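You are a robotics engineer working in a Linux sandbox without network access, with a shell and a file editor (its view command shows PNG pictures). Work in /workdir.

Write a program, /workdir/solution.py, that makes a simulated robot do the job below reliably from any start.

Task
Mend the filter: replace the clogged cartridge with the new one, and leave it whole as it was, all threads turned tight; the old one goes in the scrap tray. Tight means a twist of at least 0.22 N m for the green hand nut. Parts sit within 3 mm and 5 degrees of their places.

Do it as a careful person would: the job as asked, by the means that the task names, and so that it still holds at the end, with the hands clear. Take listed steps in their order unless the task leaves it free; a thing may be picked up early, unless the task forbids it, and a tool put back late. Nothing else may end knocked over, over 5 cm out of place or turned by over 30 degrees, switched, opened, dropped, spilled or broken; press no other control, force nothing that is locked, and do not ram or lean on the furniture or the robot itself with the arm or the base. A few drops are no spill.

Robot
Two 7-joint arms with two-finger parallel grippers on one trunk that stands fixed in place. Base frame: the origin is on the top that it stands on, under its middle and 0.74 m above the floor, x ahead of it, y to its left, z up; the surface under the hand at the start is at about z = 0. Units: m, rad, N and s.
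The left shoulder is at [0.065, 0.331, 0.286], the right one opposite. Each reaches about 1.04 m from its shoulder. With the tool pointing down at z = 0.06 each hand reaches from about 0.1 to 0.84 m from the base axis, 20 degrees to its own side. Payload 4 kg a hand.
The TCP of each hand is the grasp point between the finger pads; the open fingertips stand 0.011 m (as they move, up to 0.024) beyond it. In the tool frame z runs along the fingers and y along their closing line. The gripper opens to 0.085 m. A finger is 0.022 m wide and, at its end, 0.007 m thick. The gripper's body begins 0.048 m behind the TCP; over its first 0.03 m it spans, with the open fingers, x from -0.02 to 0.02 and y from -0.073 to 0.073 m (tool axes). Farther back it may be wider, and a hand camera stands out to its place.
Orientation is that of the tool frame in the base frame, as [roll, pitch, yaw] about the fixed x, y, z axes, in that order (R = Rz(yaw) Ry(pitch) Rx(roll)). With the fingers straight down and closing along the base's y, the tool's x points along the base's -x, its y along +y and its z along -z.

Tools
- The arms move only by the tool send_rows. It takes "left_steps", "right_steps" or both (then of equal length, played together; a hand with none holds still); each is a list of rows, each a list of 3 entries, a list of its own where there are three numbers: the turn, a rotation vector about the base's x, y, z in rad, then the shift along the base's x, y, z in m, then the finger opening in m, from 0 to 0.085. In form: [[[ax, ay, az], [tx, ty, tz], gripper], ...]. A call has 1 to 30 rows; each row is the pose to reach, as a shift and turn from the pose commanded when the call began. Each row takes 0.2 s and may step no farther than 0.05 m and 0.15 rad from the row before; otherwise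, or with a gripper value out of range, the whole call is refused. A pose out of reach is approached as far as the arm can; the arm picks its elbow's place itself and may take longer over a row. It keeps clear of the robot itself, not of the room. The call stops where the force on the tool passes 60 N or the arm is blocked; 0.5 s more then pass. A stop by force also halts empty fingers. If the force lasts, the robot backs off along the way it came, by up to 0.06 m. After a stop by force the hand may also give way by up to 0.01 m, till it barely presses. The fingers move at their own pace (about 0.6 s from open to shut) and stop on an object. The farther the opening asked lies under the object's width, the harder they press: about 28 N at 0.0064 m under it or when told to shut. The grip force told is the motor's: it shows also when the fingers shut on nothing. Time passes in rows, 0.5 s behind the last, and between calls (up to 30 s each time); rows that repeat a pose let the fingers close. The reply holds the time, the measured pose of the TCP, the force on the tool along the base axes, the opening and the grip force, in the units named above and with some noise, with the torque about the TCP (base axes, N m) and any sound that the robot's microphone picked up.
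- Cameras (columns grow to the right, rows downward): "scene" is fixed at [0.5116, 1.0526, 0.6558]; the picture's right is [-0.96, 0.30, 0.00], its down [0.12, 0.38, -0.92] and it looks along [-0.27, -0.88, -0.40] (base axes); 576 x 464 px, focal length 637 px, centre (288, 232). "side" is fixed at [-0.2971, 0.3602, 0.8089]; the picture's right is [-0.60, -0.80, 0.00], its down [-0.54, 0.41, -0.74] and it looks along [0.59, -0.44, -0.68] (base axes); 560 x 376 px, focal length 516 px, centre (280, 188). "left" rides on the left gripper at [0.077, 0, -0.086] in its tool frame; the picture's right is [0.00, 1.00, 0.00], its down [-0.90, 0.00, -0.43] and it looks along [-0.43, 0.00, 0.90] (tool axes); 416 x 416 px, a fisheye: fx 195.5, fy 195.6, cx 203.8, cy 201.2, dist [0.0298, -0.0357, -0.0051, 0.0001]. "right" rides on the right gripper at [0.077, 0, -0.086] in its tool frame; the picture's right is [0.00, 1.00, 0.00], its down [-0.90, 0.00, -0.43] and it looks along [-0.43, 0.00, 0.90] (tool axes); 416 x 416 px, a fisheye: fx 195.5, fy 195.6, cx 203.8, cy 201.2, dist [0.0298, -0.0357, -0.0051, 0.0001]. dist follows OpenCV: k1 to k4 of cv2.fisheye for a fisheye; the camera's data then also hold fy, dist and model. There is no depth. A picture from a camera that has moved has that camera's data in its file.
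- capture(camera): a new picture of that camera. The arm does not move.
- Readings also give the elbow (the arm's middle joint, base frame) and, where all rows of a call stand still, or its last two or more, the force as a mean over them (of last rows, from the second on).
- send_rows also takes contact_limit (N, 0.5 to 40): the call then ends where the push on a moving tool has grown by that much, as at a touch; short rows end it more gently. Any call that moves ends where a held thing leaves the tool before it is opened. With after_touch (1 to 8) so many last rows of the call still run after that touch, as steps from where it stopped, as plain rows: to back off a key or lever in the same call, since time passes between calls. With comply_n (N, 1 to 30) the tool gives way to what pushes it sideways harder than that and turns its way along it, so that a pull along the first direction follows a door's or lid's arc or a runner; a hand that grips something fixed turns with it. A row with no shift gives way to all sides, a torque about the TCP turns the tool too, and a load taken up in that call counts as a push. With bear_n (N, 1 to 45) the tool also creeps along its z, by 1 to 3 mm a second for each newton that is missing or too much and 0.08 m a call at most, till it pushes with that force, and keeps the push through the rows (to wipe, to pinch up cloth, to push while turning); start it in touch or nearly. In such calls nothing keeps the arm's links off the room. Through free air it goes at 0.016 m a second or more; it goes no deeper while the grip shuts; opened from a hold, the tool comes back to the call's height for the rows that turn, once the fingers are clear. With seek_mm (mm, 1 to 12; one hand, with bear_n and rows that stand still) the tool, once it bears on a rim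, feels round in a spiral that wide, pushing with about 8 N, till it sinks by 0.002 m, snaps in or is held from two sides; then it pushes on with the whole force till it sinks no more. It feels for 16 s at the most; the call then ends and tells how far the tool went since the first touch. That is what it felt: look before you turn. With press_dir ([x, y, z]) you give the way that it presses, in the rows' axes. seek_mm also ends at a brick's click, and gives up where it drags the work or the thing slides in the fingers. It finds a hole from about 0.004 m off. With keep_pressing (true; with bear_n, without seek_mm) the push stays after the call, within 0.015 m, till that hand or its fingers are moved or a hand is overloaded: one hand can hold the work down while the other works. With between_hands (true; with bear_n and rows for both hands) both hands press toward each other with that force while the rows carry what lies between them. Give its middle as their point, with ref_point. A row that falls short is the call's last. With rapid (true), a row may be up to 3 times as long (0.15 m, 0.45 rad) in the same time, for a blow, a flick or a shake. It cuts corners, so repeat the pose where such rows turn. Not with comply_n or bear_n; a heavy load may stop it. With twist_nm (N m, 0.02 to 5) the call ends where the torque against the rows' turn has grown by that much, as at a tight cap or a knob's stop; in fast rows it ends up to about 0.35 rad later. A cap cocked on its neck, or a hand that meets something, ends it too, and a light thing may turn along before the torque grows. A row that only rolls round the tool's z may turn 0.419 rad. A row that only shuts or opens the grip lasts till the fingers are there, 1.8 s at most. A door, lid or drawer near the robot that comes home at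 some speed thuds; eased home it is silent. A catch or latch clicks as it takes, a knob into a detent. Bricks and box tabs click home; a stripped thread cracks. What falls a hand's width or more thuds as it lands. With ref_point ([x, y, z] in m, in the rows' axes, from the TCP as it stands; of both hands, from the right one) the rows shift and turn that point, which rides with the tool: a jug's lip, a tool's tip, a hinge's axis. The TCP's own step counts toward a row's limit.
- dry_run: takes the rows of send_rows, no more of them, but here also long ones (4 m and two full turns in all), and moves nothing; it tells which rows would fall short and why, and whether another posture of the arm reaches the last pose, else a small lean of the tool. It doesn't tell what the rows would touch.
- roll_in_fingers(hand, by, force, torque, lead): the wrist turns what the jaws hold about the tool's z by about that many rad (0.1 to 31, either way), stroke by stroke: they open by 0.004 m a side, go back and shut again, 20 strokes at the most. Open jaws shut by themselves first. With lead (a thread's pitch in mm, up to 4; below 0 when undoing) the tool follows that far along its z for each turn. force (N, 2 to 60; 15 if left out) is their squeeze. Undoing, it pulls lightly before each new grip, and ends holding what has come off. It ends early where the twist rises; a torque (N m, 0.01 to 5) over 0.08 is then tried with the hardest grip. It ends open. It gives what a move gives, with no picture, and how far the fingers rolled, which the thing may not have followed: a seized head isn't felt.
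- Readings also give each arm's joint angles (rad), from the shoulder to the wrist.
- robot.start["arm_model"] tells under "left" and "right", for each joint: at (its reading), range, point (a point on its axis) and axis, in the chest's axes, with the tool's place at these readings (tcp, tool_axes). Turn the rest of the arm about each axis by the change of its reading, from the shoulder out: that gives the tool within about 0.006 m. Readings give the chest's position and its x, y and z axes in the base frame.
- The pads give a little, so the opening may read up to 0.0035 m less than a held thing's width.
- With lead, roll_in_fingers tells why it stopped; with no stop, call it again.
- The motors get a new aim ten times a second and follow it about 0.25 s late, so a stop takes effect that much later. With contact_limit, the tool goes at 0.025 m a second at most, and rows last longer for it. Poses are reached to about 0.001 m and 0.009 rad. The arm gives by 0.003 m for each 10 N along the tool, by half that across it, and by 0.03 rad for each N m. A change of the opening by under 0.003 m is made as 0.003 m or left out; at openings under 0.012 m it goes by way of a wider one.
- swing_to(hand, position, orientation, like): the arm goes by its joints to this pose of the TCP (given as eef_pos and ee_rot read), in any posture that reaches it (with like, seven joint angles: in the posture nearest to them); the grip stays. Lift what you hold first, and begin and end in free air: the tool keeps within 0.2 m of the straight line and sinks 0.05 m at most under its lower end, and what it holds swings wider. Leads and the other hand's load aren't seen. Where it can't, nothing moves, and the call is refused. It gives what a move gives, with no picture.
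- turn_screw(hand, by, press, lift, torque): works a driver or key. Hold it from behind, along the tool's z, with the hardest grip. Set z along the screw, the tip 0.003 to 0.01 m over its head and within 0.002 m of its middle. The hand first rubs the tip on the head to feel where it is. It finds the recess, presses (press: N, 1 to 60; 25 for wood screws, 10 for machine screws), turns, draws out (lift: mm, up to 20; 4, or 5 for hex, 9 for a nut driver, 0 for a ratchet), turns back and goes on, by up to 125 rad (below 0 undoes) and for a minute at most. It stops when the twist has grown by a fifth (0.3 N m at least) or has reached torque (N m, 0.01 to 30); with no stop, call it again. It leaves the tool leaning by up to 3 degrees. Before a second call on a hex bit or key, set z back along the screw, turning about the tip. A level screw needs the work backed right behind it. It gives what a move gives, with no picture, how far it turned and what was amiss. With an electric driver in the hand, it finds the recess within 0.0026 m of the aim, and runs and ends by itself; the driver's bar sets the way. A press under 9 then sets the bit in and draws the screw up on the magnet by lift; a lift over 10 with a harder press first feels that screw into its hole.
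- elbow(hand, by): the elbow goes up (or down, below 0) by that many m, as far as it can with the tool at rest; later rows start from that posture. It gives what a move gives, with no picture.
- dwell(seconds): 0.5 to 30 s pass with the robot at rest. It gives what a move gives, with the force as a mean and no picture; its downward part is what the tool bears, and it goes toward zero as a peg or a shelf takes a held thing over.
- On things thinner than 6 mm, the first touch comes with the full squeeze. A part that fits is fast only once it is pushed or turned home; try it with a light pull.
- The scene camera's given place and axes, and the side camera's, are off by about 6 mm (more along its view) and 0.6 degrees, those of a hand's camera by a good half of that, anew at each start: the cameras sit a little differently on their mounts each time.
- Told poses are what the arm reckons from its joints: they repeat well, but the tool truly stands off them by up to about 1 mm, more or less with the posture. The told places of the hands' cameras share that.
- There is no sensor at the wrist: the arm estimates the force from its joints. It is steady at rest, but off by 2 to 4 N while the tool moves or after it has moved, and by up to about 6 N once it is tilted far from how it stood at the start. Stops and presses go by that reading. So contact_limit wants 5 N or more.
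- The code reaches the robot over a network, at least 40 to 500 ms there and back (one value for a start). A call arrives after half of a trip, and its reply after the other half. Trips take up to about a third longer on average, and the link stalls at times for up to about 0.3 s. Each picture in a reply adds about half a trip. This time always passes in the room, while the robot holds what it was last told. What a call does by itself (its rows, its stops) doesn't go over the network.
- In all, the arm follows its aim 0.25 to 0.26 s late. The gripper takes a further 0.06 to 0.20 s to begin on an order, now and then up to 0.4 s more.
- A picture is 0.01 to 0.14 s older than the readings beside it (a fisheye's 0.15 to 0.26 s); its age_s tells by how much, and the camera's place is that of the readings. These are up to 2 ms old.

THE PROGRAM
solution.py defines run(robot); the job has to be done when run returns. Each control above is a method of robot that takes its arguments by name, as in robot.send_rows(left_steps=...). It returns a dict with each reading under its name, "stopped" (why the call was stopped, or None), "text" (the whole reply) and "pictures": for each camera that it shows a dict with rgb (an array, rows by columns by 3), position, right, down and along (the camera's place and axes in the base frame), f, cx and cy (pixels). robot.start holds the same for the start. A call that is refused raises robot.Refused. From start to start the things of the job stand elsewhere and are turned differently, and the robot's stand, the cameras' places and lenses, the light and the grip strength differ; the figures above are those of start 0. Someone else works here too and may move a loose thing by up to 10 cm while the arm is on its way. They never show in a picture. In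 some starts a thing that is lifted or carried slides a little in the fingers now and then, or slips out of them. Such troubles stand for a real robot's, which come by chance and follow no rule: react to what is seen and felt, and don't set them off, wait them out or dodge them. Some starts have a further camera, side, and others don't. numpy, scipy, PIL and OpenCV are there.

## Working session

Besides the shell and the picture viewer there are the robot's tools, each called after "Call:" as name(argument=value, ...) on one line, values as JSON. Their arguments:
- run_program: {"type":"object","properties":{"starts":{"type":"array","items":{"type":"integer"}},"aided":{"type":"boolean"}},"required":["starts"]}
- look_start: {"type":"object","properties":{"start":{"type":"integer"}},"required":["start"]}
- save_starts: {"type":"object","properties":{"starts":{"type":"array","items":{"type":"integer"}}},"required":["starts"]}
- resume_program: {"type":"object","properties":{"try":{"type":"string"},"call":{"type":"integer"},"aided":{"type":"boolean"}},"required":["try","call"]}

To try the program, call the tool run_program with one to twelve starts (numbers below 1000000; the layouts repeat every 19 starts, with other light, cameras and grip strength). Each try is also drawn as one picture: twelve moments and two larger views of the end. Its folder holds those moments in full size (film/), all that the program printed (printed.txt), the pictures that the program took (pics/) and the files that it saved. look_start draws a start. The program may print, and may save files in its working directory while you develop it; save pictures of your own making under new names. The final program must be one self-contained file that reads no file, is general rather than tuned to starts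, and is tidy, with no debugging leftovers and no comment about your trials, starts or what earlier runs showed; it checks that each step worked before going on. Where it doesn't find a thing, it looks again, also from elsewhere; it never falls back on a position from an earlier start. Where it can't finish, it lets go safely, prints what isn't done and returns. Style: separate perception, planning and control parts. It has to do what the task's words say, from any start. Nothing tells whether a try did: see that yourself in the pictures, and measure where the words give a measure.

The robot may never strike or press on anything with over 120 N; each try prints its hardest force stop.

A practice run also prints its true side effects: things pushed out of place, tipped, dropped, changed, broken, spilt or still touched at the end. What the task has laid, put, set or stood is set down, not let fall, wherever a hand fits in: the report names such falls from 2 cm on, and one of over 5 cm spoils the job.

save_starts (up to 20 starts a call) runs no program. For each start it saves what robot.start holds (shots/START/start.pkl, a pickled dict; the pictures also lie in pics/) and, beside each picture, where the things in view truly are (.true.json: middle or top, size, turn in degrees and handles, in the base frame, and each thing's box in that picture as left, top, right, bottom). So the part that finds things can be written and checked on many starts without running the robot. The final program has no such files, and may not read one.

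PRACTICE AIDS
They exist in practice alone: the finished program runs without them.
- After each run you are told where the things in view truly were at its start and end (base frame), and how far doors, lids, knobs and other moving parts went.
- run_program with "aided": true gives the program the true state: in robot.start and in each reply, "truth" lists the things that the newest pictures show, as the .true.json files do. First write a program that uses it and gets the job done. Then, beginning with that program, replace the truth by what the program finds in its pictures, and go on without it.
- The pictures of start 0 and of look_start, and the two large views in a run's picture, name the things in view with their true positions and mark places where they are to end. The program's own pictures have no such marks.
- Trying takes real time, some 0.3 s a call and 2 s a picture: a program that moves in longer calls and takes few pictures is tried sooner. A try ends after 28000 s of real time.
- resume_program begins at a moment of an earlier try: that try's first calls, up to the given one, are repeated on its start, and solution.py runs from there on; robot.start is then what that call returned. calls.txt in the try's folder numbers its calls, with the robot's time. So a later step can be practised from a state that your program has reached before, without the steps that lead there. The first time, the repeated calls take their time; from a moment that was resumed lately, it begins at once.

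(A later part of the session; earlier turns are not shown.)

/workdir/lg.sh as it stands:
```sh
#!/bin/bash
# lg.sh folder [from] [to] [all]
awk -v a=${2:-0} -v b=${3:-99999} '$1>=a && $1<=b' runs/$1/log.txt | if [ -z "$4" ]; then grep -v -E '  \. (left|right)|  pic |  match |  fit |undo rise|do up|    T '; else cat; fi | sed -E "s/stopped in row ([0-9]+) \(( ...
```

```bash
cd /workdir && cat src/e_control.py src/f_job.py
```

```text
# ---------------------------------------------------------------------------------------------
# Control
# ---------------------------------------------------------------------------------------------

LINKS = np.array([UPPER_ARM, FOREARM, WRIST_BEHIND])
PARKED = (0.05, -0.1, 0.6, 1.65)                # the first, second, fourth and sixth joints
READY = (0.45, 0.05, 1.25, math.pi - 1.3)
TOUCH = 6.0                # N that count as a touch
ROWS_PER_CALL = 20


class Arm:
    """One arm with its hand and camera."""

    def __init__(self, robot, side):
        self.robot, self.side = robot, side
        self.mount = np.zeros(6)
        self.opening = WIDEST
        self.hold = None
        self.read(robot.start)

    def read(self, reply):
        def reading(name):
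            return np.array(reply[f"{self.side}_{name}"], float)

        self.position, self.elbow = reading("eef_pos"), reading("elbow")
        self.axes = Rotation.from_euler("xyz", reading("ee_rot")).as_matrix()
        self.gap = float(reading("finger_gap"))
        self.twist = reading("torque")[2]  # dbg
        yaw = math.atan2(-self.axes[0, 1], self.axes[1, 1])
        rough = neutral_yaw(self.side, self.position) - SIDES[self.side] * reading("joint angles")[6]
        self.pose = Pose(self.position, rough + wrap(yaw - rough),
                         math.atan2(-self.axes[:, 2] @ level(yaw), -self.axes[2, 2]))
        self.stopped = reply.get("stopped")
        note_reply(self, reply)  # dbg

    def call(self, control, **arguments):
        try:
            return getattr(self.robot, control)(**arguments)
        except self.robot.Refused as refusal:
            raise Trouble(f"the {self.side} arm refused a move: {refusal}") from refusal

    def send(self, rows, **limits):
        self.read(self.call("send_rows", **{f"{self.side}_steps": rows}, **limits))
        if self.hold and not self.holds(self.hold.part):
            part, self.hold = self.hold.part, None
            part.lose(self.position)
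            raise Trouble(f"the {part.name} slipped out of the fingers")

    def holds(self, part):
        return -0.005 < self.gap - part.shape.width < 0.007

    def rows(self, poses, position, axes):
        return [[Rotation.from_matrix(pose.axes @ axes.T).as_rotvec().tolist(),
                 (pose.position - position).tolist(), self.opening] for pose in poses]

    def follow(self, way, step, settle, **limits):
        """Go through the poses; False where it was stopped or fell short."""
        poses = path([self.pose, *way], step, 0.13) + [way[-1]] * settle
        position, axes = self.position, self.axes
        for first in range(0, len(poses), ROWS_PER_CALL):
            some = poses[first:first + ROWS_PER_CALL]
            self.send(self.rows(some, position, axes), **limits)
            position, axes = some[-1].position, some[-1].axes
            if self.stopped or np.linalg.norm(self.position - position) > 0.012:
                return False
        return True

    def move(self, *way, settle=0):
        """Go through free air."""
        if not self.follow(way, 0.035, settle):
            raise Trouble(f"the {self.side} arm did not get where it was sent ({self.stopped})")

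    def feel(self, goal, step=0.003, limit=TOUCH):
        """Go slowly toward the goal; True if it touched something on the way."""
        return not self.follow([goal], step, 0, contact_limit=limit)

    def reaches(self, way):
        """Whether the arm can go this way, with its elbow no farther out than need be."""
        out = max(elbow_out(self.side, pose) for pose in path(way[:1] + way, 0.03, 0.3))
        if out > max(0.04, elbow_out(self.side, self.pose.at(way[0].position[2])) + 0.005):
            return False
        rows = self.rows(path([self.pose, *way], 0.3, 1.0), self.position, self.axes)
        text = self.call("dry_run", **{f"{self.side}_steps": rows})["text"]
        if "every row is in reach" not in text: log("    dry", text[:200])  # dbg
        return "every row is in reach" in text

    def fingers(self, opening):
        self.opening = opening
        self.send([[[0, 0, 0], [0, 0, 0], opening]] * 2)

    def roll(self, angle):
        """Turn about the vertical."""
        count = max(1, math.ceil(abs(angle) / 0.41))
        self.send([[[0, 0, angle * (row + 1) / count], [0, 0, 0], self.opening] for row in range(count)])

    def look(self):
        return View(self.call("capture", camera=self.side)["pictures"][self.side], self.mount)

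    def swing(self, posture):
        """Rise, and go to a posture in which the whole arm stands in one upright plane."""
        if self.position[2] < 0.33:
            self.move(self.pose.at(0.33))
        inward, *bends = posture
        heading, slopes = -SIDES[self.side] * inward, np.cumsum(bends)
        position = shoulder(self.side) + level(heading) * (LINKS @ np.sin(slopes)) + UP * (LINKS @ np.cos(slopes))
        axes = Pose(position, heading + math.pi, math.pi - slopes[-1]).axes
        self.read(self.call("swing_to", hand=self.side, position=position.tolist(),
                            orientation=Rotation.from_matrix(axes).as_euler("xyz").tolist(),
                            like=[inward, bends[0], 0, bends[1], 0, bends[2], 0]))
        if np.linalg.norm(self.position - position) > 0.03:
            raise Trouble(f"the {self.side} arm could not swing round ({self.stopped})")

    def mind_elbow(self):
        """Bring the elbow back over the arm if it has wandered sideways."""
        wrist = self.position - WRIST_BEHIND * self.axes[:, 2]
        sideways = level(heading_of(wrist - shoulder(self.side)) + math.pi / 2)
        if abs((self.elbow - shoulder(self.side)) @ sideways) > 0.1:
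            log("    elbow", self.elbow)  # dbg
            self.read(self.call("elbow", hand=self.side, by=0.2))
# ---------------------------------------------------------------------------------------------
# The job
# ---------------------------------------------------------------------------------------------

FIRST_LOOKS = [(0.26, 0.0), (0.26, 0.15), (0.26, -0.15), (0.4, 0.0), (0.18, 0.0), (0.4, 0.2), (0.4, -0.2)]
STROKE = 4 * LOBE
MOST_STROKES = 16
SQUEEZE = 0.01             # of the opening under a part's width, for the full grip
SPIRAL = [np.zeros(3)] * 2 + [radius * level(2 * math.pi * index / count)
                              for radius, count in ((0.0018, 6), (0.0036, 10)) for index in range(count)]


class Mender:
    """One arm works at a time, while the other is parked."""

    def __init__(self, robot):
        self.arms = {side: Arm(robot, side) for side in SIDES}
        self.arm = self.main = self.bench = None
        unknown = np.zeros(3)
        self.nuts = [Part(f"{which} nut", NUT, "green", unknown, stud=index)
                     for index, which in enumerate(("right", "left"))]
        self.yoke = Part("yoke", YOKE, "blue", unknown)
        self.bell = Part("bell", BELL, "light", unknown)
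        self.old = Part("clogged cartridge", CARTRIDGE, "brown", unknown)
        self.new = Part("new cartridge", CARTRIDGE, "light", unknown, lost=True)

    def steps(self):
        return [("look at the bench", self.survey, None),
                *[(f"take off the {part.name}", self.take_off, part) for part in (*self.nuts, self.yoke, self.bell)],
                ("scrap the clogged cartridge", self.scrap, self.old),
                *[(f"fit the {part.name}", self.fit, part) for part in (self.new, self.bell, self.yoke)],
                *[(f"screw on the {nut.name}", self.screw_on, nut) for nut in self.nuts],
                *[(f"check that the {nut.name} is tight", self.retighten, nut) for nut in self.nuts],
                ("check that the clogged cartridge is in the tray", self.check_scrap, self.old)]

    def persist(self, step, part):
        """Do a step; after a mishap, free the hand and begin it again."""
        for attempts_left in reversed(range(6)):
            try:
                return step(part) if part else step()
            except Trouble as trouble:
                print(f"Trouble: {trouble}.")
                log("TROUBLE", trouble)  # dbg
                self.free_hand()
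                if not attempts_left:
                    raise

    def free_hand(self):
        """Set down whatever is held, open the fingers, and rise."""
        arm = self.arm
        with suppress(Trouble):
            if arm and arm.hold:
                self.put_aside()
        with suppress(Trouble):
            if arm and arm.hold:
                arm.feel(arm.pose.at(0.02))
                arm.hold.part.lose(arm.position)
                arm.hold = None
            if arm:
                arm.fingers(min(WIDEST, arm.gap + 0.025))
                arm.move(arm.pose.at(max(arm.position[2], 0.23)))

    def withdraw(self):
        with suppress(Trouble):
            if self.arm:
                self.arm.swing(PARKED)

    # ----- getting about

    def use(self, side):
        arm = self.arms[side]
        if arm is not self.arm:
            for other in self.arms.values():
                if other is not arm:
                    other.swing(PARKED)
            self.arm = None
            arm.swing(READY)
            self.arm = arm
        return arm

    def go(self, options, what, standoff=lambda pose: pose):
        """Go to the standoff of the cheapest option that an arm reaches, and give that option."""
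        options = sorted((option for option in options if option.cost < math.inf), key=lambda option: option.cost)
        for side in dict.fromkeys(option.side for option in options):
            arm = self.use(side)
            for option in [option for option in options if option.side == side][:40]:
                opening = arm.opening if arm.hold else option.opening
                way = self.bench.route(arm.pose, standoff(option.pose), opening, arm.hold)
                if arm.reaches([*way, option.pose]):
                    log("  go", what, side, "cost %.2f" % option.cost, pose_text(option.pose), len(way))  # dbg
                    arm.move(way[0])
                    arm.mind_elbow()
                    arm.opening = opening
                    arm.move(*way[1:], settle=2)
                    return option
        raise Unreachable(f"no hand gets to {what}")

    def look_at(self, point, height):
        sides = [self.arm.side] if self.arm.hold else SIDES
        options = [replace(option, cost=option.cost + 2 * (side != self.arm.side))
                   for side in sides for option in self.bench.lookouts(side, point, height)]
        self.go(options, "a lookout")
        return self.arm.look()

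    # ----- finding things

    def survey(self):
        """Find the filter with each hand's camera and calibrate that on it; then map the bench."""
        studs, views = {}, []
        for side in ("right", "left"):
            studs[side], high = self.study_filter(self.use(side))
            views += high
        centre = studs["left"].mean(0)
        tray = find_tray(views, centre, 0.35)
        self.bench = Bench(studs, TableMap(views, centre), tray or Tray(centre, 0.0))
        self.bench.parts = [*self.nuts, self.yoke, self.bell, self.old, self.new]
        for part in self.bench.parts[:-1]:
            part.become(self.bench.seat(part, self.arm.side))
        if not tray:
            self.locate_tray()
        self.main = max(SIDES, key=lambda side: apart(shoulder(side), self.bench.tray.centre))
        self.new.lose(centre)
        for _, guess in guesses(views, self.new, UPRIGHT, self.bench.centre, 0.35)[:1]:
            self.new.become(guess)
        if self.new.lost:
            self.search(self.new)
        log("survey", studs, self.bench.tray, self.main, self.new.centre)  # dbg

    @staticmethod
    def study_filter(arm):
        """Gives the studs' tops, and views of the bench from high up."""
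        def view(point, height, yaw, offset=CAMERA_OFFSET):
            goal = Pose.of(arm.side, at_height(point, height) + offset * level(yaw), yaw)
            if not (within_reach(arm.side, goal) and arm.reaches([goal])):
                return []
            arm.move(goal, settle=2)
            return [arm.look()]

        arm.opening, sign = WIDEST, SIDES[arm.side]
        for point in FIRST_LOOKS:
            high = view(point, 0.36, math.pi)
            studs = find_studs(high[0]) if high else None
            if studs is None:
                continue
            centre = studs.mean(0)
            neutral = neutral_yaw(arm.side, centre)
            high += view(centre + [0.06, -0.2 * sign, 0], 0.36, math.pi)
            arm.move(Pose(at_height(centre, 0.36), neutral + 2.2 * sign))
            close = [seen for turn in (2.2, 0.75, -0.75, -2.2)
                     for seen in view(centre, 0.225, neutral + turn * sign, 0.03)]
            high += view(centre, 0.34, neutral - 2.0 * sign, 0.03)
            calibration = calibrate([high[0], *close, high[-1]], studs)
            if calibration:
                arm.mount, studs = calibration
                for seen in high:
                    seen.set_mount(arm.mount)
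                return studs, high
        raise Trouble("the filter is not to be seen")

    def places_to_look(self, near):
        yield at_height(near, 0.0)
        for distance, turn in itertools.product((0.12, 0.27), (0.0, 2.1, -2.1, 1.05, -1.05, math.pi)):
            point = at_height(near, 0.0) + distance * level(turn)
            if point[0] > 0.05 or self.bench.table.room_at(point) > 0.03:
                yield point

    def locate_tray(self):
        for point in self.places_to_look(self.bench.tray.centre):
            with suppress(Unreachable):
                tray = find_tray([self.look_at(point, 0.33)], point, 0.2)
                if tray:
                    self.bench.tray = tray
                    return
        raise Trouble("the scrap tray is not to be seen")

    def search(self, part):
        """Look for a lost part from above, first where it was last, then round about: on the filter
        and on the table, upright and toppled. Have a close look at the likeliest finds."""
        seat, tried = self.bench.seat(part, self.arm.side), []
        areas = [(at_height(seat.centre, seat.foot + THREAD_LENGTH * (part.shape is NUT)), 0.06)]
        pitches = [UPRIGHT] if part.shape is YOKE else [UPRIGHT, LYING]
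        for point in self.places_to_look(part.centre):
            with suppress(Unreachable):
                view = self.look_at(point, 0.3)
                found = [entry for pitch, area in itertools.product(pitches, [*areas, (point, 0.35)])
                         for entry in guesses([view], part, pitch, *area) if self.bench.in_sight(entry[1], view.eye)]
                looks = len(tried) + 2
                for share, guess in sorted(found, key=lambda entry: -entry[0]):
                    if len(tried) < looks and not any(np.linalg.norm(guess.centre - other.centre) < 0.01 for other in tried):
                        tried.append(guess)
                        log("  guess %.2f" % share, part_text(guess))  # dbg
                        if self.inspect(part, guess):
                            return
        raise Trouble(f"the {part.name} is not to be seen")

    def inspect(self, part, guess):
        """Look at a find from two sides; True if it is the part."""
        foot = at_height(guess.centre, max(guess.foot, self.bench.ground(guess.centre)))
        with suppress(Unreachable):
            views = [self.look_at(foot + [0.02, aside, 0.0], max(0.17, guess.top + 0.07)) for aside in (0.055, -0.055)]
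            seen = recognise(views, guess.resting(foot, guess.heading, guess.pitch))
            if seen and all(np.linalg.norm(seen.centre - other.centre) > 0.02 for other in self.bench.parts
                            if other.shape is part.shape and not other.lost):
                log("  found", part_text(seen))  # dbg
                part.become(seen)
        return not part.lost

    def sight(self, part):
        """Look whether the part is about where it is thought to be, and note where exactly."""
        seen = measure(self.arm.look(), part)
        log("  sight", part_text(part), "->", seen and part_text(seen))  # dbg
        if seen:
            part.become(seen)
        else:
            part.lose(part.centre)
        return seen is not None

    # ----- taking and putting

    def approach(self, part):
        """Hover over the part until it is seen to be under the hand; gives the pose to grasp it in."""
        for _ in range(4):
            if part.lost:
                self.search(part)
            option = self.go(self.bench.grasps(part, self.main), f"the {part.name}", lambda pose: hover_over(part, pose))
            part.become(option.rest)
            if not self.sight(part):
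                self.bench.failures.append(option.pose)
            elif apart(part.centre, option.rest.centre) < 0.006:
                turn = 0.0 if part.looks_round else part.heading - option.rest.heading
                return replace(option.pose.shifted(part.centre - option.rest.centre), yaw=option.pose.yaw + turn)
        raise Trouble(f"the {part.name} is not where it was seen")

    def grip(self, part, grasp):
        arm = self.arm
        arm.move(grasp, settle=1)
        arm.fingers(part.shape.width - SQUEEZE)
        if not arm.holds(part):
            self.miss(part, grasp, "did not close on")

    def miss(self, part, grasp, how):
        self.bench.failures.append(grasp)
        part.lose(part.centre)
        raise Trouble(f"the fingers {how} the {part.name}")

    def close_on(self, part):
        grasp = self.approach(part)
        if self.arm.feel(grasp, 0.005, 8.0):
            self.miss(part, grasp, "met something on their way to")
        self.grip(part, grasp)

    def pick(self, part):
        """Take the part as it rests, and free it from the filter if it is on it. True if it is then
        held so squarely that it can be fitted."""
        self.close_on(part)
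        arm, fitted = self.arm, self.bench.on_filter(part)
        aside = (part.centre + UP * (part.shape.grip - part.half_height) - arm.position) @ arm.axes
        square = fitted or (self.bench.stands_free(part) and abs(arm.pose.lean) < 0.1 and np.all(abs(aside) < 0.004))
        if fitted and part.shape is NUT:
            self.unscrew(part)
        else:
            part.centre = part.centre - aside[1] * at_height(arm.axes[:, 1], 0.0)
            seen = self.seen_in_hand(part) if square else None
            log("  in hand", part_text(part), "->", seen and part_text(seen))  # dbg
            part.become(seen or part)
            arm.hold = Hold.of(part, arm.pose)
        if fitted and arm.feel(arm.pose.shifted(UP * max(0.002, part.shape.entry + 0.005 - part.foot)), 0.005, 15.0):
            arm.hold = None
            part.lose(part.centre)
            raise Trouble(f"the {part.name} sticks")
        return square

    def seen_in_hand(self, part):
        """The top of the bell is too much in the hand's shadow to be measured there."""
        return None if part.shape is BELL else measure(self.arm.look(), part)

    def pick_upright(self, part):
        """Take the part upright and straight from above; stand it on a better spot first if need be."""
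        for _ in range(5):
            if self.pick(part):
                return
            self.put_aside()
        raise Trouble(f"the {part.name} cannot be taken upright")

    def lower(self, pose, past=0.004):
        """Feel down to a pose in which the held part should rest; gives how far short it stopped."""
        self.arm.feel(pose.shifted(-past * UP))
        log("  lower short %.1f" % ((self.arm.position[2] - pose.position[2]) * 1000), self.arm.stopped)  # dbg
        return self.arm.position[2] - pose.position[2]

    def set_down(self, option):
        """Set the held part down from above. False, still holding it, if something is in the way
        or nothing is there to bear it."""
        if self.arm.feel(option.pose.shifted(0.024 * UP), 0.005) or self.lower(option.pose, 0.012) < -0.009:
            return False
        self.let_go(option.rest)
        return True

    def let_go(self, rest):
        """Open the fingers, rise, and see that the part stays as it should."""
        arm, part = self.arm, self.arm.hold.part
        arm.hold = None
        part.become(rest)
        arm.fingers(opening_for(part))
        arm.move(hover_over(part, arm.pose), settle=2)
        self.sight(part)

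    def put_aside(self):
        arm = self.arm
        for _ in range(4):
            option = self.go(self.bench.spots(arm.hold, arm.side), "a free spot",
                             lambda pose: pose.shifted(0.13 * UP))
            if self.set_down(option):
                return
            self.bench.table.rule_out(option.rest.centre, 0.06)
        raise Trouble(f"there is no spot for the {arm.hold.part.name}")

    def insert(self, part, foot):
        """Lower the held part into its seat until its foot is at this height. Where it lands on a
        rim, try again a little to each side. Gives the part as it then rests."""
        arm = self.arm
        seat = self.bench.seat(part, arm.side)
        yaws = [seat.heading, seat.heading + math.pi] if part.shape.length else self.bench.yaws()
        option = self.go(self.bench.puts(arm.hold, arm.side, at_height(seat.centre, foot), yaws),
                         "the filter", lambda pose: pose.shifted(UP * (part.shape.entry + 0.02 - foot)))
        arm.feel(option.pose.shifted(UP * (part.shape.entry - foot + 0.002)), 0.005)
        for offset in SPIRAL:
            pose = option.pose.shifted(offset)
            above = arm.position[2] + 0.003
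            arm.move(arm.pose.at(above), pose.at(above), settle=1)
            short = self.lower(pose)
            if short < 0.002:
                return option.rest
            if part.shape is BELL and short < 0.012:
                self.centre_over_seat(part, seat)
                return option.rest
            seen = self.seen_in_hand(option.rest)
            log("  seated?", part_text(option.rest), "->", seen and part_text(seen))  # dbg
            if seen and apart(seen.centre, seat.centre) < 0.002:
                return option.rest
        raise Trouble(f"the {part.name} does not go into its seat")

    def centre_over_seat(self, part, seat):
        """Grip the part that stands on the rim of its seat from two sides in turn, so that it sinks
        in when it is let go."""
        arm = self.arm
        hold, arm.hold = arm.hold, None
        part.become(seat)
        between_studs = arm.pose.yaw - wrap(arm.pose.yaw - seat.heading, math.pi)
        for turn in (math.pi / 4, -math.pi / 4):
            arm.fingers(opening_for(part))
            self.grip(part, Pose(at_height(seat.centre, arm.position[2]), between_studs + turn))
        arm.hold = hold

    # ----- turning nuts

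    def regrip(self, nut, lobes, foot):
        """Open, turn by so many of the nut's lobes, and grip it again with its foot at this height."""
        arm = self.arm
        nut.become(nut.resting(at_height(self.bench.seat(nut, arm.side).centre, foot)))
        arm.fingers(opening_for(nut))
        arm.roll(lobes * LOBE)
        self.grip(nut, grasp_of(arm.side, nut, arm.pose.yaw))

    def unscrew(self, nut):
        """Turn the gripped nut stroke by stroke until it follows a light pull."""
        arm = self.arm
        end = neutral_yaw(arm.side, nut.centre) + STROKE / 2
        for _ in range(MOST_STROKES):
            hold, turn = Hold.of(nut, arm.pose), end - arm.pose.yaw
            arm.roll(turn)
            height = arm.position[2]
            arm.move(arm.pose.shifted(0.004 * UP), settle=2)
            foot = min(nut.foot + THREAD_PITCH * turn / (2 * math.pi), NUT.seat + THREAD_LENGTH)
            log("  undo rise %.1f gap %.1f" % ((arm.position[2] - height) * 1000, arm.gap * 1000))  # dbg
            if arm.position[2] > height + 0.0018 and arm.holds(nut):
                nut.become(nut.resting(at_height(nut.centre, foot)))
                arm.hold = hold
                return
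            self.regrip(nut, -round(STROKE / LOBE), foot)
        raise Trouble(f"the {nut.name} does not come off")

    def tighten(self, nut):
        """Turn the gripped nut down stroke by stroke, in short steps near its seat. It is tight once
        it stays behind and its lobes force the fingers apart: against the full grip, that takes
        about twice the 0.22 N m that is asked."""
        arm = self.arm
        neutral = neutral_yaw(arm.side, nut.centre)
        for _ in range(MOST_STROKES):
            turn = max(0.0, arm.pose.yaw - neutral + STROKE / 2)
            steps = 1 if nut.foot > NUT.seat + THREAD_PITCH else math.ceil(turn / 0.3)
            narrowest = arm.gap
            for _ in range(steps):
                arm.roll(-turn / steps)
                narrowest = min(narrowest, arm.gap)
                log("  do up", pose_text(arm.pose), "twist %.2f gap %.1f" % (arm.twist, arm.gap * 1000), arm.stopped)  # dbg
                if arm.gap > narrowest + 0.0015:
                    return
            foot = max(nut.foot - THREAD_PITCH * turn / (2 * math.pi), NUT.seat)
            self.regrip(nut, round((neutral + STROKE / 2 - arm.pose.yaw - 0.3) / LOBE), foot)
        raise Trouble(f"the {nut.name} does not get tight")

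    def leave_nut(self, nut):
        """Let go of the tightened nut and see that it is down on the yoke."""
        arm = self.arm
        seat = self.bench.seat(nut, arm.side)
        nut.become(seat)
        arm.fingers(opening_for(nut))
        arm.move(hover_over(nut, arm.pose), settle=2)
        if not self.sight(nut) or apart(nut.centre, seat.centre) > 0.0016:
            raise Trouble(f"the {nut.name} is not seen down on the yoke")

    # ----- the steps

    def take_off(self, part):
        self.pick(part)
        self.put_aside()

    def scrap(self, part):
        self.pick_upright(part)
        arm, bench = self.arm, self.bench
        for _ in range(3):
            aim = at_height(bench.tray.centre, TRAY_FLOOR)
            option = self.go(bench.puts(arm.hold, arm.side, aim, bench.yaws()), "the tray",
                             lambda pose: pose.shifted(0.13 * UP))
            tray = find_tray([arm.look()], aim, 0.03)
            log("  tray", bench.tray, tray)  # dbg
            if not tray:
                self.locate_tray()
            elif tray.holds(aim, 0.04) and self.set_down(option):
                return
            else:
                bench.tray = tray
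        raise Trouble(f"the {part.name} cannot be set into the tray")

    def check_scrap(self, part):
        self.locate_tray()
        if part.lost or not self.sight(part):
            self.search(part)
        if not self.bench.tray.holds(part.centre, 0.01):
            self.scrap(part)

    def fit(self, part):
        self.pick_upright(part)
        self.let_go(self.insert(part, part.shape.seat))
        if part.lost or apart(part.centre, self.bench.seat(part, self.arm.side).centre) > 0.0025:
            raise Trouble(f"the {part.name} is not seen in its seat")

    def screw_on(self, nut):
        self.pick_upright(nut)
        nut.become(self.insert(nut, NUT.seat + THREAD_LENGTH))
        self.arm.hold = None
        self.tighten(nut)
        self.leave_nut(nut)

    def retighten(self, nut):
        self.close_on(nut)
        self.tighten(nut)
        self.leave_nut(nut)


def run(robot):
    mender = Mender(robot)
    steps = mender.steps()
    for index, (what, step, part) in enumerate(steps):
        log("STEP", what)  # dbg
        try:
            mender.persist(step, part)
        except Trouble:
            print("Not done: " + "; ".join(what for what, _, _ in steps[index:]) + ".")
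            break
    else:
        print("The filter is mended.")
    mender.withdraw()
```

```bash
cd /workdir && cat dbg.py && W=170 ./lg.sh 016_start40 0 9999 | grep -v -E 'lower short|in hand' | tail -70; ls runs/016_start40 runs/016_start40/film
```

```text
import pickle as _pickle, time as _time
_LOG = open('log.txt', 'w', buffering=1); _T0 = _time.time(); _STATE = {'clock': 0, 'truth': {}, 'n': 0, 'reply': None}
np.set_printoptions(precision=4, suppress=True, linewidth=200)
def log(*a): print('%6.1f' % _STATE['clock'], *a, file=_LOG)
def pose_text(p): return '%s yaw %.0f lean %.0f' % ((p.position * 1000).round(1), math.degrees(p.yaw), math.degrees(p.lean))
def part_text(p): return '%s %s h %.1f p %.0f' % (p.name, (p.centre * 1000).round(1), math.degrees(p.heading), math.degrees(p.pitch))
def note_reply(arm, reply):
    _STATE['clock'] = reply.get('clock', 0); _STATE['reply'] = reply
    k = arm.side; text = reply.get('text', '')
    i = text.lower().find('sound'); snd = text[i:i + 90].replace('\n', ' ') if i >= 0 else ''
    print('%6.1f' % _STATE['clock'], '        .', k, pose_text(arm.pose), 'gap %.1f' % (arm.gap * 1000), 'gf', reply.get(k + '_gripper_force'), 'F', reply.get(k + '_ft_force'), 'tw %.3f' % arm.twist,
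          'elb', arm.elbow.round(2), 'q7', reply[k + '_joint angles'][6], arm.stopped or '', snd, file=_LOG)
    for t in reply.get('truth', []) or []:
        if 'centre' not in t or t['name'] in ('filter leaflet',): continue
        row = (t['name'], tuple(t['centre']), t.get('tilt'), round(t.get('yaw', 0) / 3))
        if row not in _STATE['truth']:
            _STATE['truth'][row] = 1; print('%6.1f' % _STATE['clock'], '        T', t['name'], t['centre'], 'yaw', t.get('yaw'), 'tilt', t.get('tilt'), file=_LOG)
def note_view(arm, view):
    _STATE['n'] += 1; log('        pic', _STATE['n'])
    with open('views.pkl', 'ab') as f: _pickle.dump(dict(n=_STATE['n'], side=arm.side, picture=view.picture, mount=arm.mount, position=arm.position, axes=arm.axes, gap=arm.gap, truth=_STATE['reply'].get('truth'), clock=_STATE['clock']), f)
    return view
 820.8   go a lookout right cost 0.01 [147.2 -11.3 260.4] yaw 270 lean 0 3
 828.4   go a lookout right cost 0.05 [ 80.4 -83.  260.4] yaw 210 lean 0 3
 833.0       recognise 0.33 right nut [131.8  14.4 175.2] h 5.0 p 90
 833.0   go a lookout right cost 0.51 [557.3 -71.4 300. ] yaw 180 lean 0 3
 841.0 TROUBLE the right arm did not get where it was sent (stopped in row 17 (right hand): the arm was blocked (hand on something outside); the commanded pose is now the
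 843.0   go a lookout right cost 0.01 [ 297.7 -109.8  300. ] yaw 210 lean 0 3
 846.6   guess 0.86 right nut [188.9 -21.3 175.2] h 24.0 p 90
 846.6   go a lookout right cost 0.01 [170.6 -33.1 260.4] yaw 240 lean 0 3
 852.4   go a lookout right cost 0.06 [131.9 -76.5 260.4] yaw 180 lean 0 3
 856.9       recognise 0.26 right nut [189.1 -16.4 175.2] h 268.9 p 90
 856.9   guess 0.74 right nut [192.9  12.7 175.2] h 30.0 p 90
 856.9   go a lookout right cost 0.01 [174.6   0.9 260.4] yaw 240 lean 0 3
 863.5   go a lookout right cost 0.00 [ 174.6 -109.1  260.4] yaw 240 lean 0 3
 867.1       recognise 0.24 right nut [189.6  15.9 175.2] h 270.6 p 90
 867.1   go a lookout right cost 0.00 [ 417.7 -109.8  300. ] yaw 210 lean 0 3
 873.5   guess 0.66 right nut [152.9  18.7 175.2] h 150.0 p 90
 873.5   go a lookout right cost 0.02 [134.6   6.9 260.4] yaw 240 lean 0 3
 880.0   go a lookout right cost 0.02 [ 173.2 -113.3  260.4] yaw 270 lean 0 3
 883.8       recognise 0.21 right nut [151.6  16.8 175.2] h 186.5 p 90
 883.8   guess 0.60 right nut [ 180.3 -115.1   15.2] h 150.0 p 90
 883.8   go a lookout right cost 0.00 [ 162.  -126.9  170. ] yaw 240 lean 0 3
 889.7   go a lookout right cost 0.08 [ 239.  -236.7  170. ] yaw 300 lean 0 3
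 894.6       recognise 0.21 right nut [ 189.7 -109.7   15.2] h 0.3 p 90
 894.6   go a lookout right cost 0.00 [265.4 -34.3 300. ] yaw 240 lean 0 3
 901.5   guess 0.74 right nut [176.9   4.7 175.2] h 12.0 p 90
 901.5   go a lookout right cost 0.01 [158.6  -7.1 260.4] yaw 240 lean 0 3
 906.8   go a lookout right cost 0.03 [ 197.2 -127.3  260.4] yaw 270 lean 0 3
 910.6       recognise 0.29 right nut [176.5  12.2 175.2] h 181.7 p 90
 910.6   guess 0.71 right nut [138.9 -21.3 175.2] h 36.0 p 90
 910.6   go a lookout right cost 0.02 [120.6 -33.1 260.4] yaw 240 lean 0 3
 916.6   go a lookout right cost 0.07 [ 81.9 -76.5 260.4] yaw 180 lean 0 3
 921.2       recognise 0.17 right nut [134.2 -18.5 175.2] h 350.2 p 90
 921.2   go a lookout right cost 0.09 [ 265.  -108.1  300. ] yaw 120 lean 0 3
 927.9   guess 0.72 right nut [229.7 -40.7  15.2] h 114.0 p 90
 927.9   go a lookout right cost 0.03 [250.  -62.7 170. ] yaw 270 lean 0 3
 937.8   go a lookout right cost 0.01 [ 211.4 -162.5  170. ] yaw 240 lean 0 3
 941.9       recognise 0.40 right nut [223.9 -33.6  19.2] h 269.5 p 90
 941.9   guess 0.70 right nut [ 245.7 -138.7   15.2] h 168.0 p 90
 941.9   go a lookout right cost 0.01 [ 227.4 -150.5  170. ] yaw 240 lean 0 3
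 947.3   go a lookout right cost 0.03 [ 227.4 -260.5  170. ] yaw 240 lean 0 3
 951.2       recognise 0.29 right nut [ 246.5 -152.    19.2] h 91.5 p 90
 951.2   go a lookout right cost 0.02 [357.5  -5.7 300. ] yaw 210 lean 0 3
 958.3   guess 0.82 right nut [198.9  -9.3 175.2] h 138.0 p 90
 958.3   go a lookout right cost 0.01 [180.6 -21.1 260.4] yaw 240 lean 0 3
 964.0   go a lookout right cost 0.03 [ 152.4 -103.   260.4] yaw 210 lean 0 3
 967.8       recognise 0.24 right nut [193.3  -9.6 175.2] h 267.9 p 90
 967.8   guess 0.67 right nut [148.9 -21.3 175.2] h 42.0 p 90
 967.8   go a lookout right cost 0.01 [130.6 -33.1 260.4] yaw 240 lean 0 3
 973.5   go a lookout right cost 0.06 [ 207.6 -142.8  260.4] yaw 300 lean 0 3
 978.1       recognise 0.20 right nut [151.  -16.5 175.2] h 183.2 p 90
 978.1   go a lookout right cost 0.01 [ 357.5 -213.9  300. ] yaw 210 lean 0 3
 985.7   guess 0.72 right nut [198.9 -47.3 175.2] h 24.0 p 90
 985.7   go a lookout right cost 0.01 [180.6 -59.1 260.4] yaw 240 lean 0 3
 991.9   go a lookout right cost 0.06 [ 141.9 -102.5  260.4] yaw 180 lean 0 3
 996.4       recognise 0.17 right nut [204.5 -40.3 175.2] h 184.3 p 90
 996.4   guess 0.61 right nut [160.9 -45.3 175.2] h 66.0 p 90
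 996.4   go a lookout right cost 0.01 [142.6 -57.1 260.4] yaw 240 lean 0 3
1002.9   go a lookout right cost 0.09 [ 247.7 -138.6  260.4] yaw 330 lean 0 3
1008.3       recognise 0.17 right nut [173.6 -44.5 175.2] h 83.0 p 90
1008.3   go a lookout right cost 0.04 [ 244.6 -148.1  300. ] yaw 270 lean 0 3
1014.8   guess 0.67 right nut [130.9 -27.3 175.2] h 30.0 p 90
1014.8   go a lookout right cost 0.02 [151.2 -49.3 260.4] yaw 270 lean 0 3
1020.2   go a lookout right cost 0.08 [ 73.9 -82.5 260.4] yaw 180 lean 0 3
1025.6       recognise 0.17 right nut [123.7 -28.4 175.2] h 311.8 p 90
1025.6   guess 0.66 right nut [130.9   0.7 175.2] h 150.0 p 90
1025.6   go a lookout right cost 0.01 [151.2 -21.3 260.4] yaw 270 lean 0 3
1033.1   go a lookout right cost 0.05 [ 189.6 -120.8  260.4] yaw 300 lean 0 3
1036.8       recognise 0.31 right nut [132.7   9.  175.2] h 0.3 p 90
1036.8   go a lookout right cost 0.51 [557.3 -71.4 300. ] yaw 180 lean 0 3
1045.8 TROUBLE the right arm did not get where it was sent (stopped in row 20 (right hand): the arm was blocked (hand on something outside); the commanded pose is now the
runs/016_start40:
calls.txt
film
film.png
log.txt
pics
printed.txt
solution.py
views.pkl

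runs/016_start40/film:
00_0s.png
01_42s.png
02_78s.png
03_115s.png
04_167s.png
05_241s.png
06_372s.png
07_518s.png
08_673s.png
09_787s.png
10_921s.png
11_1052s.png
```

```bash
cd /workdir && cat off.py sv.py t13.py t14.py; W=170 ./lg.sh 016_start41 0 9999 | grep -v -E 'lower short|in hand' | tail -50
```

```text
import glob,pickle,re,time,os
exec(''.join(open(f).read()+'\n' for f in sorted(glob.glob('/workdir/src/*.py'))))
VERB=[False]
def log(*a):
    if VERB[0]: print(*a)
np.set_printoptions(precision=4, suppress=True, linewidth=200)
def pose_text(p): return '%s yaw %.0f lean %.0f' % ((p.position * 1000).round(), math.degrees(p.yaw), math.degrees(p.lean))
def part_text(p): return '%s %s h %.1f p %.0f' % (p.name, (p.centre * 1000).round(1), math.degrees(p.heading), math.degrees(p.pitch))
def load_views(folder):
    out=[]
    with open(folder+'/views.pkl','rb') as f:
        while True:
            try: out.append(pickle.load(f))
            except EOFError: return out
# sv.py folder cols size n1 n2 ...   (show saved views by number)
from off import *
import sys
R={r['n']:r for r in load_views('runs/'+sys.argv[1])}; cols=int(sys.argv[2]); h=int(sys.argv[3]); ims=[]
for n in sys.argv[4:]:
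    im=cv2.resize(R[int(n)]['picture']['rgb'][...,::-1],(h,h),interpolation=cv2.INTER_CUBIC); cv2.putText(im,n,(4,16),0,0.6,(0,255,255),1); ims.append(im)
while len(ims)%cols: ims.append(ims[0]*0)
cv2.imwrite('v/a.png',np.vstack([np.hstack(ims[i:i+cols]) for i in range(0,len(ims),cols)]))
from t12 import *
import off, functools
@functools.cache
def bench_of(d):
    R=load_views(d); M={r['side']:r['mount'] for r in R}
    first=[r for r in R if not np.any(r['mount']) and r['position'][2]>0.3]
    V=[View(r['picture'],M[r['side']]) for r in first]
    T=R[0]['truth']
    for r in R[:8]:
        n=[t['centre'] for t in r['truth'] if t['name']=='green hand nut']
        if len(n)==2: break
    st=np.array(sorted([at_height(x,NUT_TOP) for x in n],key=lambda p:p[1])); c=st.mean(0)
    return Bench({'left':st,'right':st},TableMap(V,c),find_tray(V,c,0.35))
if __name__=='__main__':
  L=[]; off.log=lambda *a: L.append(a)
  for c in rests():
    t=c['t']; p=part_of(c); out=''
    if t['centre'][2]>0.08: continue
    for r in c['far']:
        v=View(r['picture'],r['mount']); t0=time.time()
        G=guesses([v],p,v.eye,0.35); S=L[-1][1]
        k=[i for i,g in enumerate(G) if apart(g.centre,p.centre)<0.025 and (p.shape in (NUT,YOKE) or (g.pitch>1)==(t['tilt']>45))]
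        out+=' | n %2d rank %s  %s d %.2f %.1fs'%(len(G),k[:1],[s[0] for s in S[:4]],apart(v.eye,p.centre),time.time()-t0)
    print(c['d'][-2:],'%-9s'%c['name'][:9],'t %3d'%t['tilt'],out)
from t13 import *
def truth_part(c):
    t=c['t']; p=part_of(c); tilt=t['tilt']
    if p.shape is YOKE: p.heading=math.radians(t['yaw']); p.pitch=UPRIGHT
    else:
        p.pitch=min((UPRIGHT,LYING,UPSIDE_DOWN),key=lambda q:abs(q-math.radians(tilt))); p.heading=math.radians(t['yaw']+90)
    return p
if __name__=='__main__':
  import sys
  P={}; out=[]
  for c in rests():
    t=c['t']; p=truth_part(c); b=bench_of(c['d'])
    if c['d'] not in P:
        new=[x for r in load_views(c['d'])[:14] for x in r['truth'] if x['name']=='new cartridge'][0]
        P[c['d']]={'new cartridge':Part('new',CARTRIDGE,'light',np.array(new['centre']))}
        for nm,sh,st in (('left nut',NUT,1),('yoke',YOKE,None),('bell',BELL,None),('clogged cartridge',CARTRIDGE,None)): P[c['d']][nm]=b.seat(Part(nm,sh,'x',np.zeros(3),stud=st),'left')
    if p.pitch==LYING:
        V=[View(r['picture'],r['mount']) for r in c['far'][1:]+c['close'][:1]]
        if p.shape is not CARTRIDGE:
            F=[fit_pose(V,replace(p,heading=p.heading+k,centre=p.centre-0.011*level(p.heading+k)*(p.shape is BELL))) for k in (0,math.pi)]; q=max(F,key=lambda f:f[0])[1]; p.heading=q.heading
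    if p.shape is BELL: p.centre=p.centre-0.011*p.axis
    P[c['d']][c['name']]=p; b.parts=list(P[c['d']].values()); out.append((c['d'],c['name'],p,list(b.parts),b))
    t0=time.time(); O=sorted([o for o in b.grasps(p,'left') if o.cost<math.inf],key=lambda o:o.cost)
    O=[o for o in O if elbow_out(o.side,hover_over(p,o.pose))<0.04]
    print(c['d'][-2:],'%-9s'%c['name'][:9],'t %3d'%t['tilt'],(p.centre*1000).round(),'n',len(O),O and '%.2f %s %s -> pitch %.0f'%(O[0].cost,O[0].side,pose_text(O[0].pose),math.degrees(Hold.of(O[0].rest,O[0].pose).pitch)),'%.1fs'%(time.time()-t0))
 489.4 STEP take off the yoke
 489.4   go the yoke left cost 0.88 [189.8 -29.6 165.5] yaw 90 lean 0 3
 495.6   sight yoke [189.8 -29.6 146. ] h 90.2 p 0 -> yoke [189.9 -28.7 146. ] h 90.2 p 0
 501.8 HOOK drops yoke
 505.1 TROUBLE the yoke slipped out of the fingers
 507.6   go a lookout left cost 0.01 [151.4  38.4 300. ] yaw 120 lean 0 3
 510.9   guess 0.92 yoke [189.8 -32.4 146. ] h 90.0 p 0
 510.9   go a lookout left cost 0.00 [171.3  89.3 222. ] yaw 120 lean 0 3
 516.1   go a lookout left cost 0.01 [171.3 -20.7 222. ] yaw 120 lean 0 3
 519.8       recognise 0.81 yoke [189.8 -30.4 146. ] h 90.3 p 0
 519.8   found yoke [189.7 -30.4 146. ] h 90.3 p 0
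 519.8   go the yoke left cost 0.88 [189.7 -30.4 165.5] yaw 90 lean 0 3
 524.1   sight yoke [189.7 -30.4 146. ] h 90.3 p 0 -> yoke [189.7 -29.6 146. ] h 90.3 p 0
 533.0 TROUBLE no hand gets to a free spot
 540.2   go a lookout left cost 0.01 [150.8  37.5 300. ] yaw 120 lean 0 3
 543.6   guess 0.94 yoke [189.8 -29.6 146. ] h 90.0 p 0
 543.6   go a lookout left cost 0.00 [171.3  92.1 222. ] yaw 120 lean 0 3
 549.1   go a lookout left cost 0.01 [171.3 -17.9 222. ] yaw 120 lean 0 3
 552.8       recognise 0.82 yoke [190.3 -30.6 146. ] h 90.0 p 0
 552.8   found yoke [190.3 -30.5 146. ] h 90.2 p 0
 552.8   go the yoke left cost 0.88 [190.3 -30.5 165.5] yaw 90 lean 0 3
 557.3   sight yoke [190.3 -30.5 146. ] h 90.2 p 0 -> yoke [190.3 -29.8 146. ] h 90.5 p 0
 566.2 TROUBLE no hand gets to a free spot
 571.7   go a lookout left cost 0.01 [151.9  36.9 300. ] yaw 120 lean 0 3
 575.0   guess 0.94 yoke [189.8 -32.4 146. ] h 90.0 p 0
 575.0   go a lookout left cost 0.00 [171.3  89.3 222. ] yaw 120 lean 0 3
 580.4   go a lookout left cost 0.01 [171.3 -20.7 222. ] yaw 120 lean 0 3
 584.1       recognise 0.80 yoke [190.1 -30.3 146. ] h 89.8 p 0
 584.1   found yoke [190.1 -30.3 146. ] h 89.8 p 0
 584.1   go the yoke left cost 0.88 [190.1 -30.3 165.5] yaw 90 lean 0 3
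 588.7   sight yoke [190.1 -30.3 146. ] h 89.8 p 0 -> yoke [190.2 -29.4 146. ] h 89.9 p 0
 597.5 TROUBLE no hand gets to a free spot
 604.6   go a lookout left cost 0.01 [151.3  37.3 300. ] yaw 120 lean 0 3
 608.0   guess 0.93 yoke [189.8 -32.4 146. ] h 90.0 p 0
 608.0   go a lookout left cost 0.00 [171.3  89.3 222. ] yaw 120 lean 0 3
 613.1   go a lookout left cost 0.01 [171.3 -20.7 222. ] yaw 120 lean 0 3
 617.0       recognise 0.79 yoke [190.6 -30.3 146. ] h 89.9 p 0
 617.0   found yoke [190.7 -30.5 146. ] h 90.1 p 0
 617.0   go the yoke left cost 0.88 [190.7 -30.5 165.5] yaw 90 lean 0 3
 621.3   sight yoke [190.7 -30.5 146. ] h 90.1 p 0 -> yoke [190.4 -29.1 146. ] h 90.2 p 0
 630.0 TROUBLE no hand gets to a free spot
 635.5   go a lookout left cost 0.01 [152.4  37.4 300. ] yaw 120 lean 0 3
 638.9   guess 0.92 yoke [189.8 -29.6 146. ] h 90.0 p 0
 638.9   go a lookout left cost 0.00 [171.3  92.1 222. ] yaw 120 lean 0 3
 644.1   go a lookout left cost 0.01 [171.3 -17.9 222. ] yaw 120 lean 0 3
 647.7       recognise 0.81 yoke [189.9 -30.3 146. ] h 89.7 p 0
 647.7   found yoke [190.  -30.4 146. ] h 89.8 p 0
 647.7   go the yoke left cost 0.88 [190.  -30.4 165.5] yaw 90 lean 0 3
 652.1   sight yoke [190.  -30.4 146. ] h 89.8 p 0 -> yoke [189.9 -29.4 146. ] h 89.9 p 0
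 661.1 TROUBLE no hand gets to a free spot
```

```bash
cd /workdir && W=170 ./lg.sh 016_start41 0 490 | grep -v -E 'lower short|in hand' | cut -c1-130 | grep -E 'STEP|TROUBLE|HOOK|found|free spot|survey|go the'; echo; W=170 ./lg.sh 016_start40 0 420 | grep -v -E 'lower short|in hand' | cut -c1-130 | head -50
```

```text
   0.0 STEP look at the bench
  78.0 survey {'right': ([[ 0.1897, -0.0857,  0.178 ],
  78.0 STEP take off the right nut
  78.0   go the right nut left cost 0.56 [190.  -85.6 178. ] yaw 90 lean 0 3
 223.6   go a free spot left cost 0.44 [ 180.4 -234.7   26.2] yaw 135 lean -0 3
 227.7 HOOK drops right nut
 230.0 TROUBLE the right nut slipped out of the fingers
 249.5   found right nut [ 134.  -291.5   13. ] h -33.6 p 180
 249.5   go the right nut left cost 3.31 [ 148.9 -284.1   23.7] yaw 26 lean 57 3
 262.0   go a free spot left cost 0.62 [ 172.7 -227.5   31.7] yaw -45 lean -33 4
 285.3 STEP take off the left nut
 285.3   go the left nut left cost 0.56 [189.6  26.4 178. ] yaw 90 lean 0 3
 425.0   go a free spot left cost 0.81 [  69.3 -184.3   25.8] yaw 180 lean -0 3
 433.8 HOOK drops left nut
 435.7 TROUBLE the left nut slipped out of the fingers
 458.3   found left nut [  67.9 -189.    13. ] h -28.0 p 0
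 458.3   go the left nut left cost 0.21 [  67.9 -189.    26. ] yaw 212 lean 0 4
 472.1   go a free spot left cost 0.81 [  69.2 -184.3   26.6] yaw 180 lean -0 3
 489.4 STEP take off the yoke
 489.4   go the yoke left cost 0.88 [189.8 -29.6 165.5] yaw 90 lean 0 3

   0.0 STEP look at the bench
  74.7 survey {'right': ([[ 0.1389, -0.0353,  0.178 ],
  74.7 STEP take off the right nut
  74.7   go the right nut left cost 0.56 [138.5 -35.1 178. ] yaw 90 lean 0 3
  83.3   sight right nut [138.5 -35.1 165. ] h 90.2 p 0 -> right nut [138.6 -35.1 165. ] h -2.7 p 0
 213.3   go a free spot left cost 0.77 [438.9 -83.7  25.4] yaw 135 lean -0 3
 215.5     elbow [-0.122   0.127   0.6069]
 218.2 HOOK drops right nut
 221.4 TROUBLE the right nut slipped out of the fingers
 223.8   go a lookout left cost 0.01 [325.6  -4.5 300. ] yaw 120 lean 0 3
 227.2   guess 0.79 right nut [186.5 -21.1 175.2] h 18.0 p 90
 227.2   go a lookout left cost 0.00 [167.8 100.4 260.4] yaw 120 lean 0 3
 233.1   go a lookout left cost 0.01 [167.8  -9.6 260.4] yaw 120 lean 0 3
 236.6       recognise 0.15 right nut [185.6  -3.1 203.4] h -72.9 p 48
 236.6   guess 0.68 right nut [ 228.3 -149.1   15.2] h 66.0 p 90
 236.6   go a lookout left cost 0.02 [248.  -17.1 170. ] yaw 90 lean 0 3
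 244.6   go a lookout left cost 0.01 [ 209.6 -137.5  170. ] yaw 120 lean 0 3
 248.9       recognise 0.26 right nut [ 221.6 -153.3   19.2] h 80.8 p 90
 248.9   go a lookout left cost 0.01 [417.5 -32.8 300. ] yaw 150 lean 0 3
 256.0   guess 0.64 right nut [152.5  14.9 175.2] h 150.0 p 90
 256.0   go a lookout left cost 0.07 [ 95.5  69.6 260.4] yaw 180 lean 0 3
 263.2   go a lookout left cost 0.01 [133.8  26.4 260.4] yaw 120 lean 0 3
 267.8       recognise 0.22 right nut [171.5  14.  173. ] h 21.6 p 0
 267.8   go a lookout left cost 0.01 [265.  99. 300.] yaw 120 lean 0 3
 274.1   guess 0.98 right nut [ -6.3 118.5  15.2] h 156.0 p 90
 274.1   go a lookout left cost 0.13 [ 52.4 106.9 170. ] yaw -60 lean 0 3
 284.8   go a lookout left cost 0.66 [ 90.7  63.7 170. ] yaw 0 lean 0 3
 289.8       recognise 0.01 right nut [ -4.1 115.2  15.2] h 344.2 p 90
 289.8   guess 0.76 right nut [178.5   4.9 175.2] h 24.0 p 90
 289.8   go a lookout left cost 0.03 [198.3 136.9 260.4] yaw 90 lean 0 3
 297.7   go a lookout left cost 0.01 [159.8  16.4 260.4] yaw 120 lean 0 3
 301.4       recognise 0.29 right nut [177.1  12.7 175.2] h 181.3 p 90
 301.4   go a lookout left cost 0.00 [ 265.  -108.1  300. ] yaw 120 lean 0 3
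 307.2   guess 0.72 right nut [313.7 -50.7  15.2] h 42.0 p 90
 307.2   go a lookout left cost 0.02 [266.9  42.6 170. ] yaw 150 lean 0 3
 313.1   go a lookout left cost 0.00 [295.  -39.1 170. ] yaw 120 lean 0 3
 317.3       recognise 0.43 right nut [324.1 -49.2  19.2] h 179.4 p 90
 317.3   guess 0.70 right nut [ 245.7 -138.7   15.2] h 168.0 p 90
 317.3   go a lookout left cost 0.03 [265.5  -6.7 170. ] yaw 90 lean 0 3
 323.5   go a lookout left cost 0.01 [ 227.  -127.1  170. ] yaw 120 lean 0 3
 327.6       recognise 0.26 right nut [ 242.5 -152.    19.2] h 90.7 p 90
 327.6   go a lookout left cost 0.07 [357.5  -5.7 300. ] yaw 210 lean 0 3
 335.6   guess 0.75 right nut [198.5 -11.1 175.2] h 144.0 p 90
 335.6   go a lookout left cost 0.00 [179.8 110.4 260.4] yaw 120 lean 0 3
 343.1   go a lookout left cost 0.01 [179.8   0.4 260.4] yaw 120 lean 0 3
 346.6       recognise 0.23 right nut [191.5   4.8 173. ] h -15.4 p 180
 346.6   guess 0.72 right nut [148.5 -21.1 175.2] h 42.0 p 90
 346.6   go a lookout left cost 0.02 [168.3 110.9 260.4] yaw 90 lean 0 3
 352.2   go a lookout left cost 0.02 [168.3   0.9 260.4] yaw 90 lean 0 3
 355.8       recognise 0.16 right nut [151.5 -31.  175.2] h 315.6 p 90
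```

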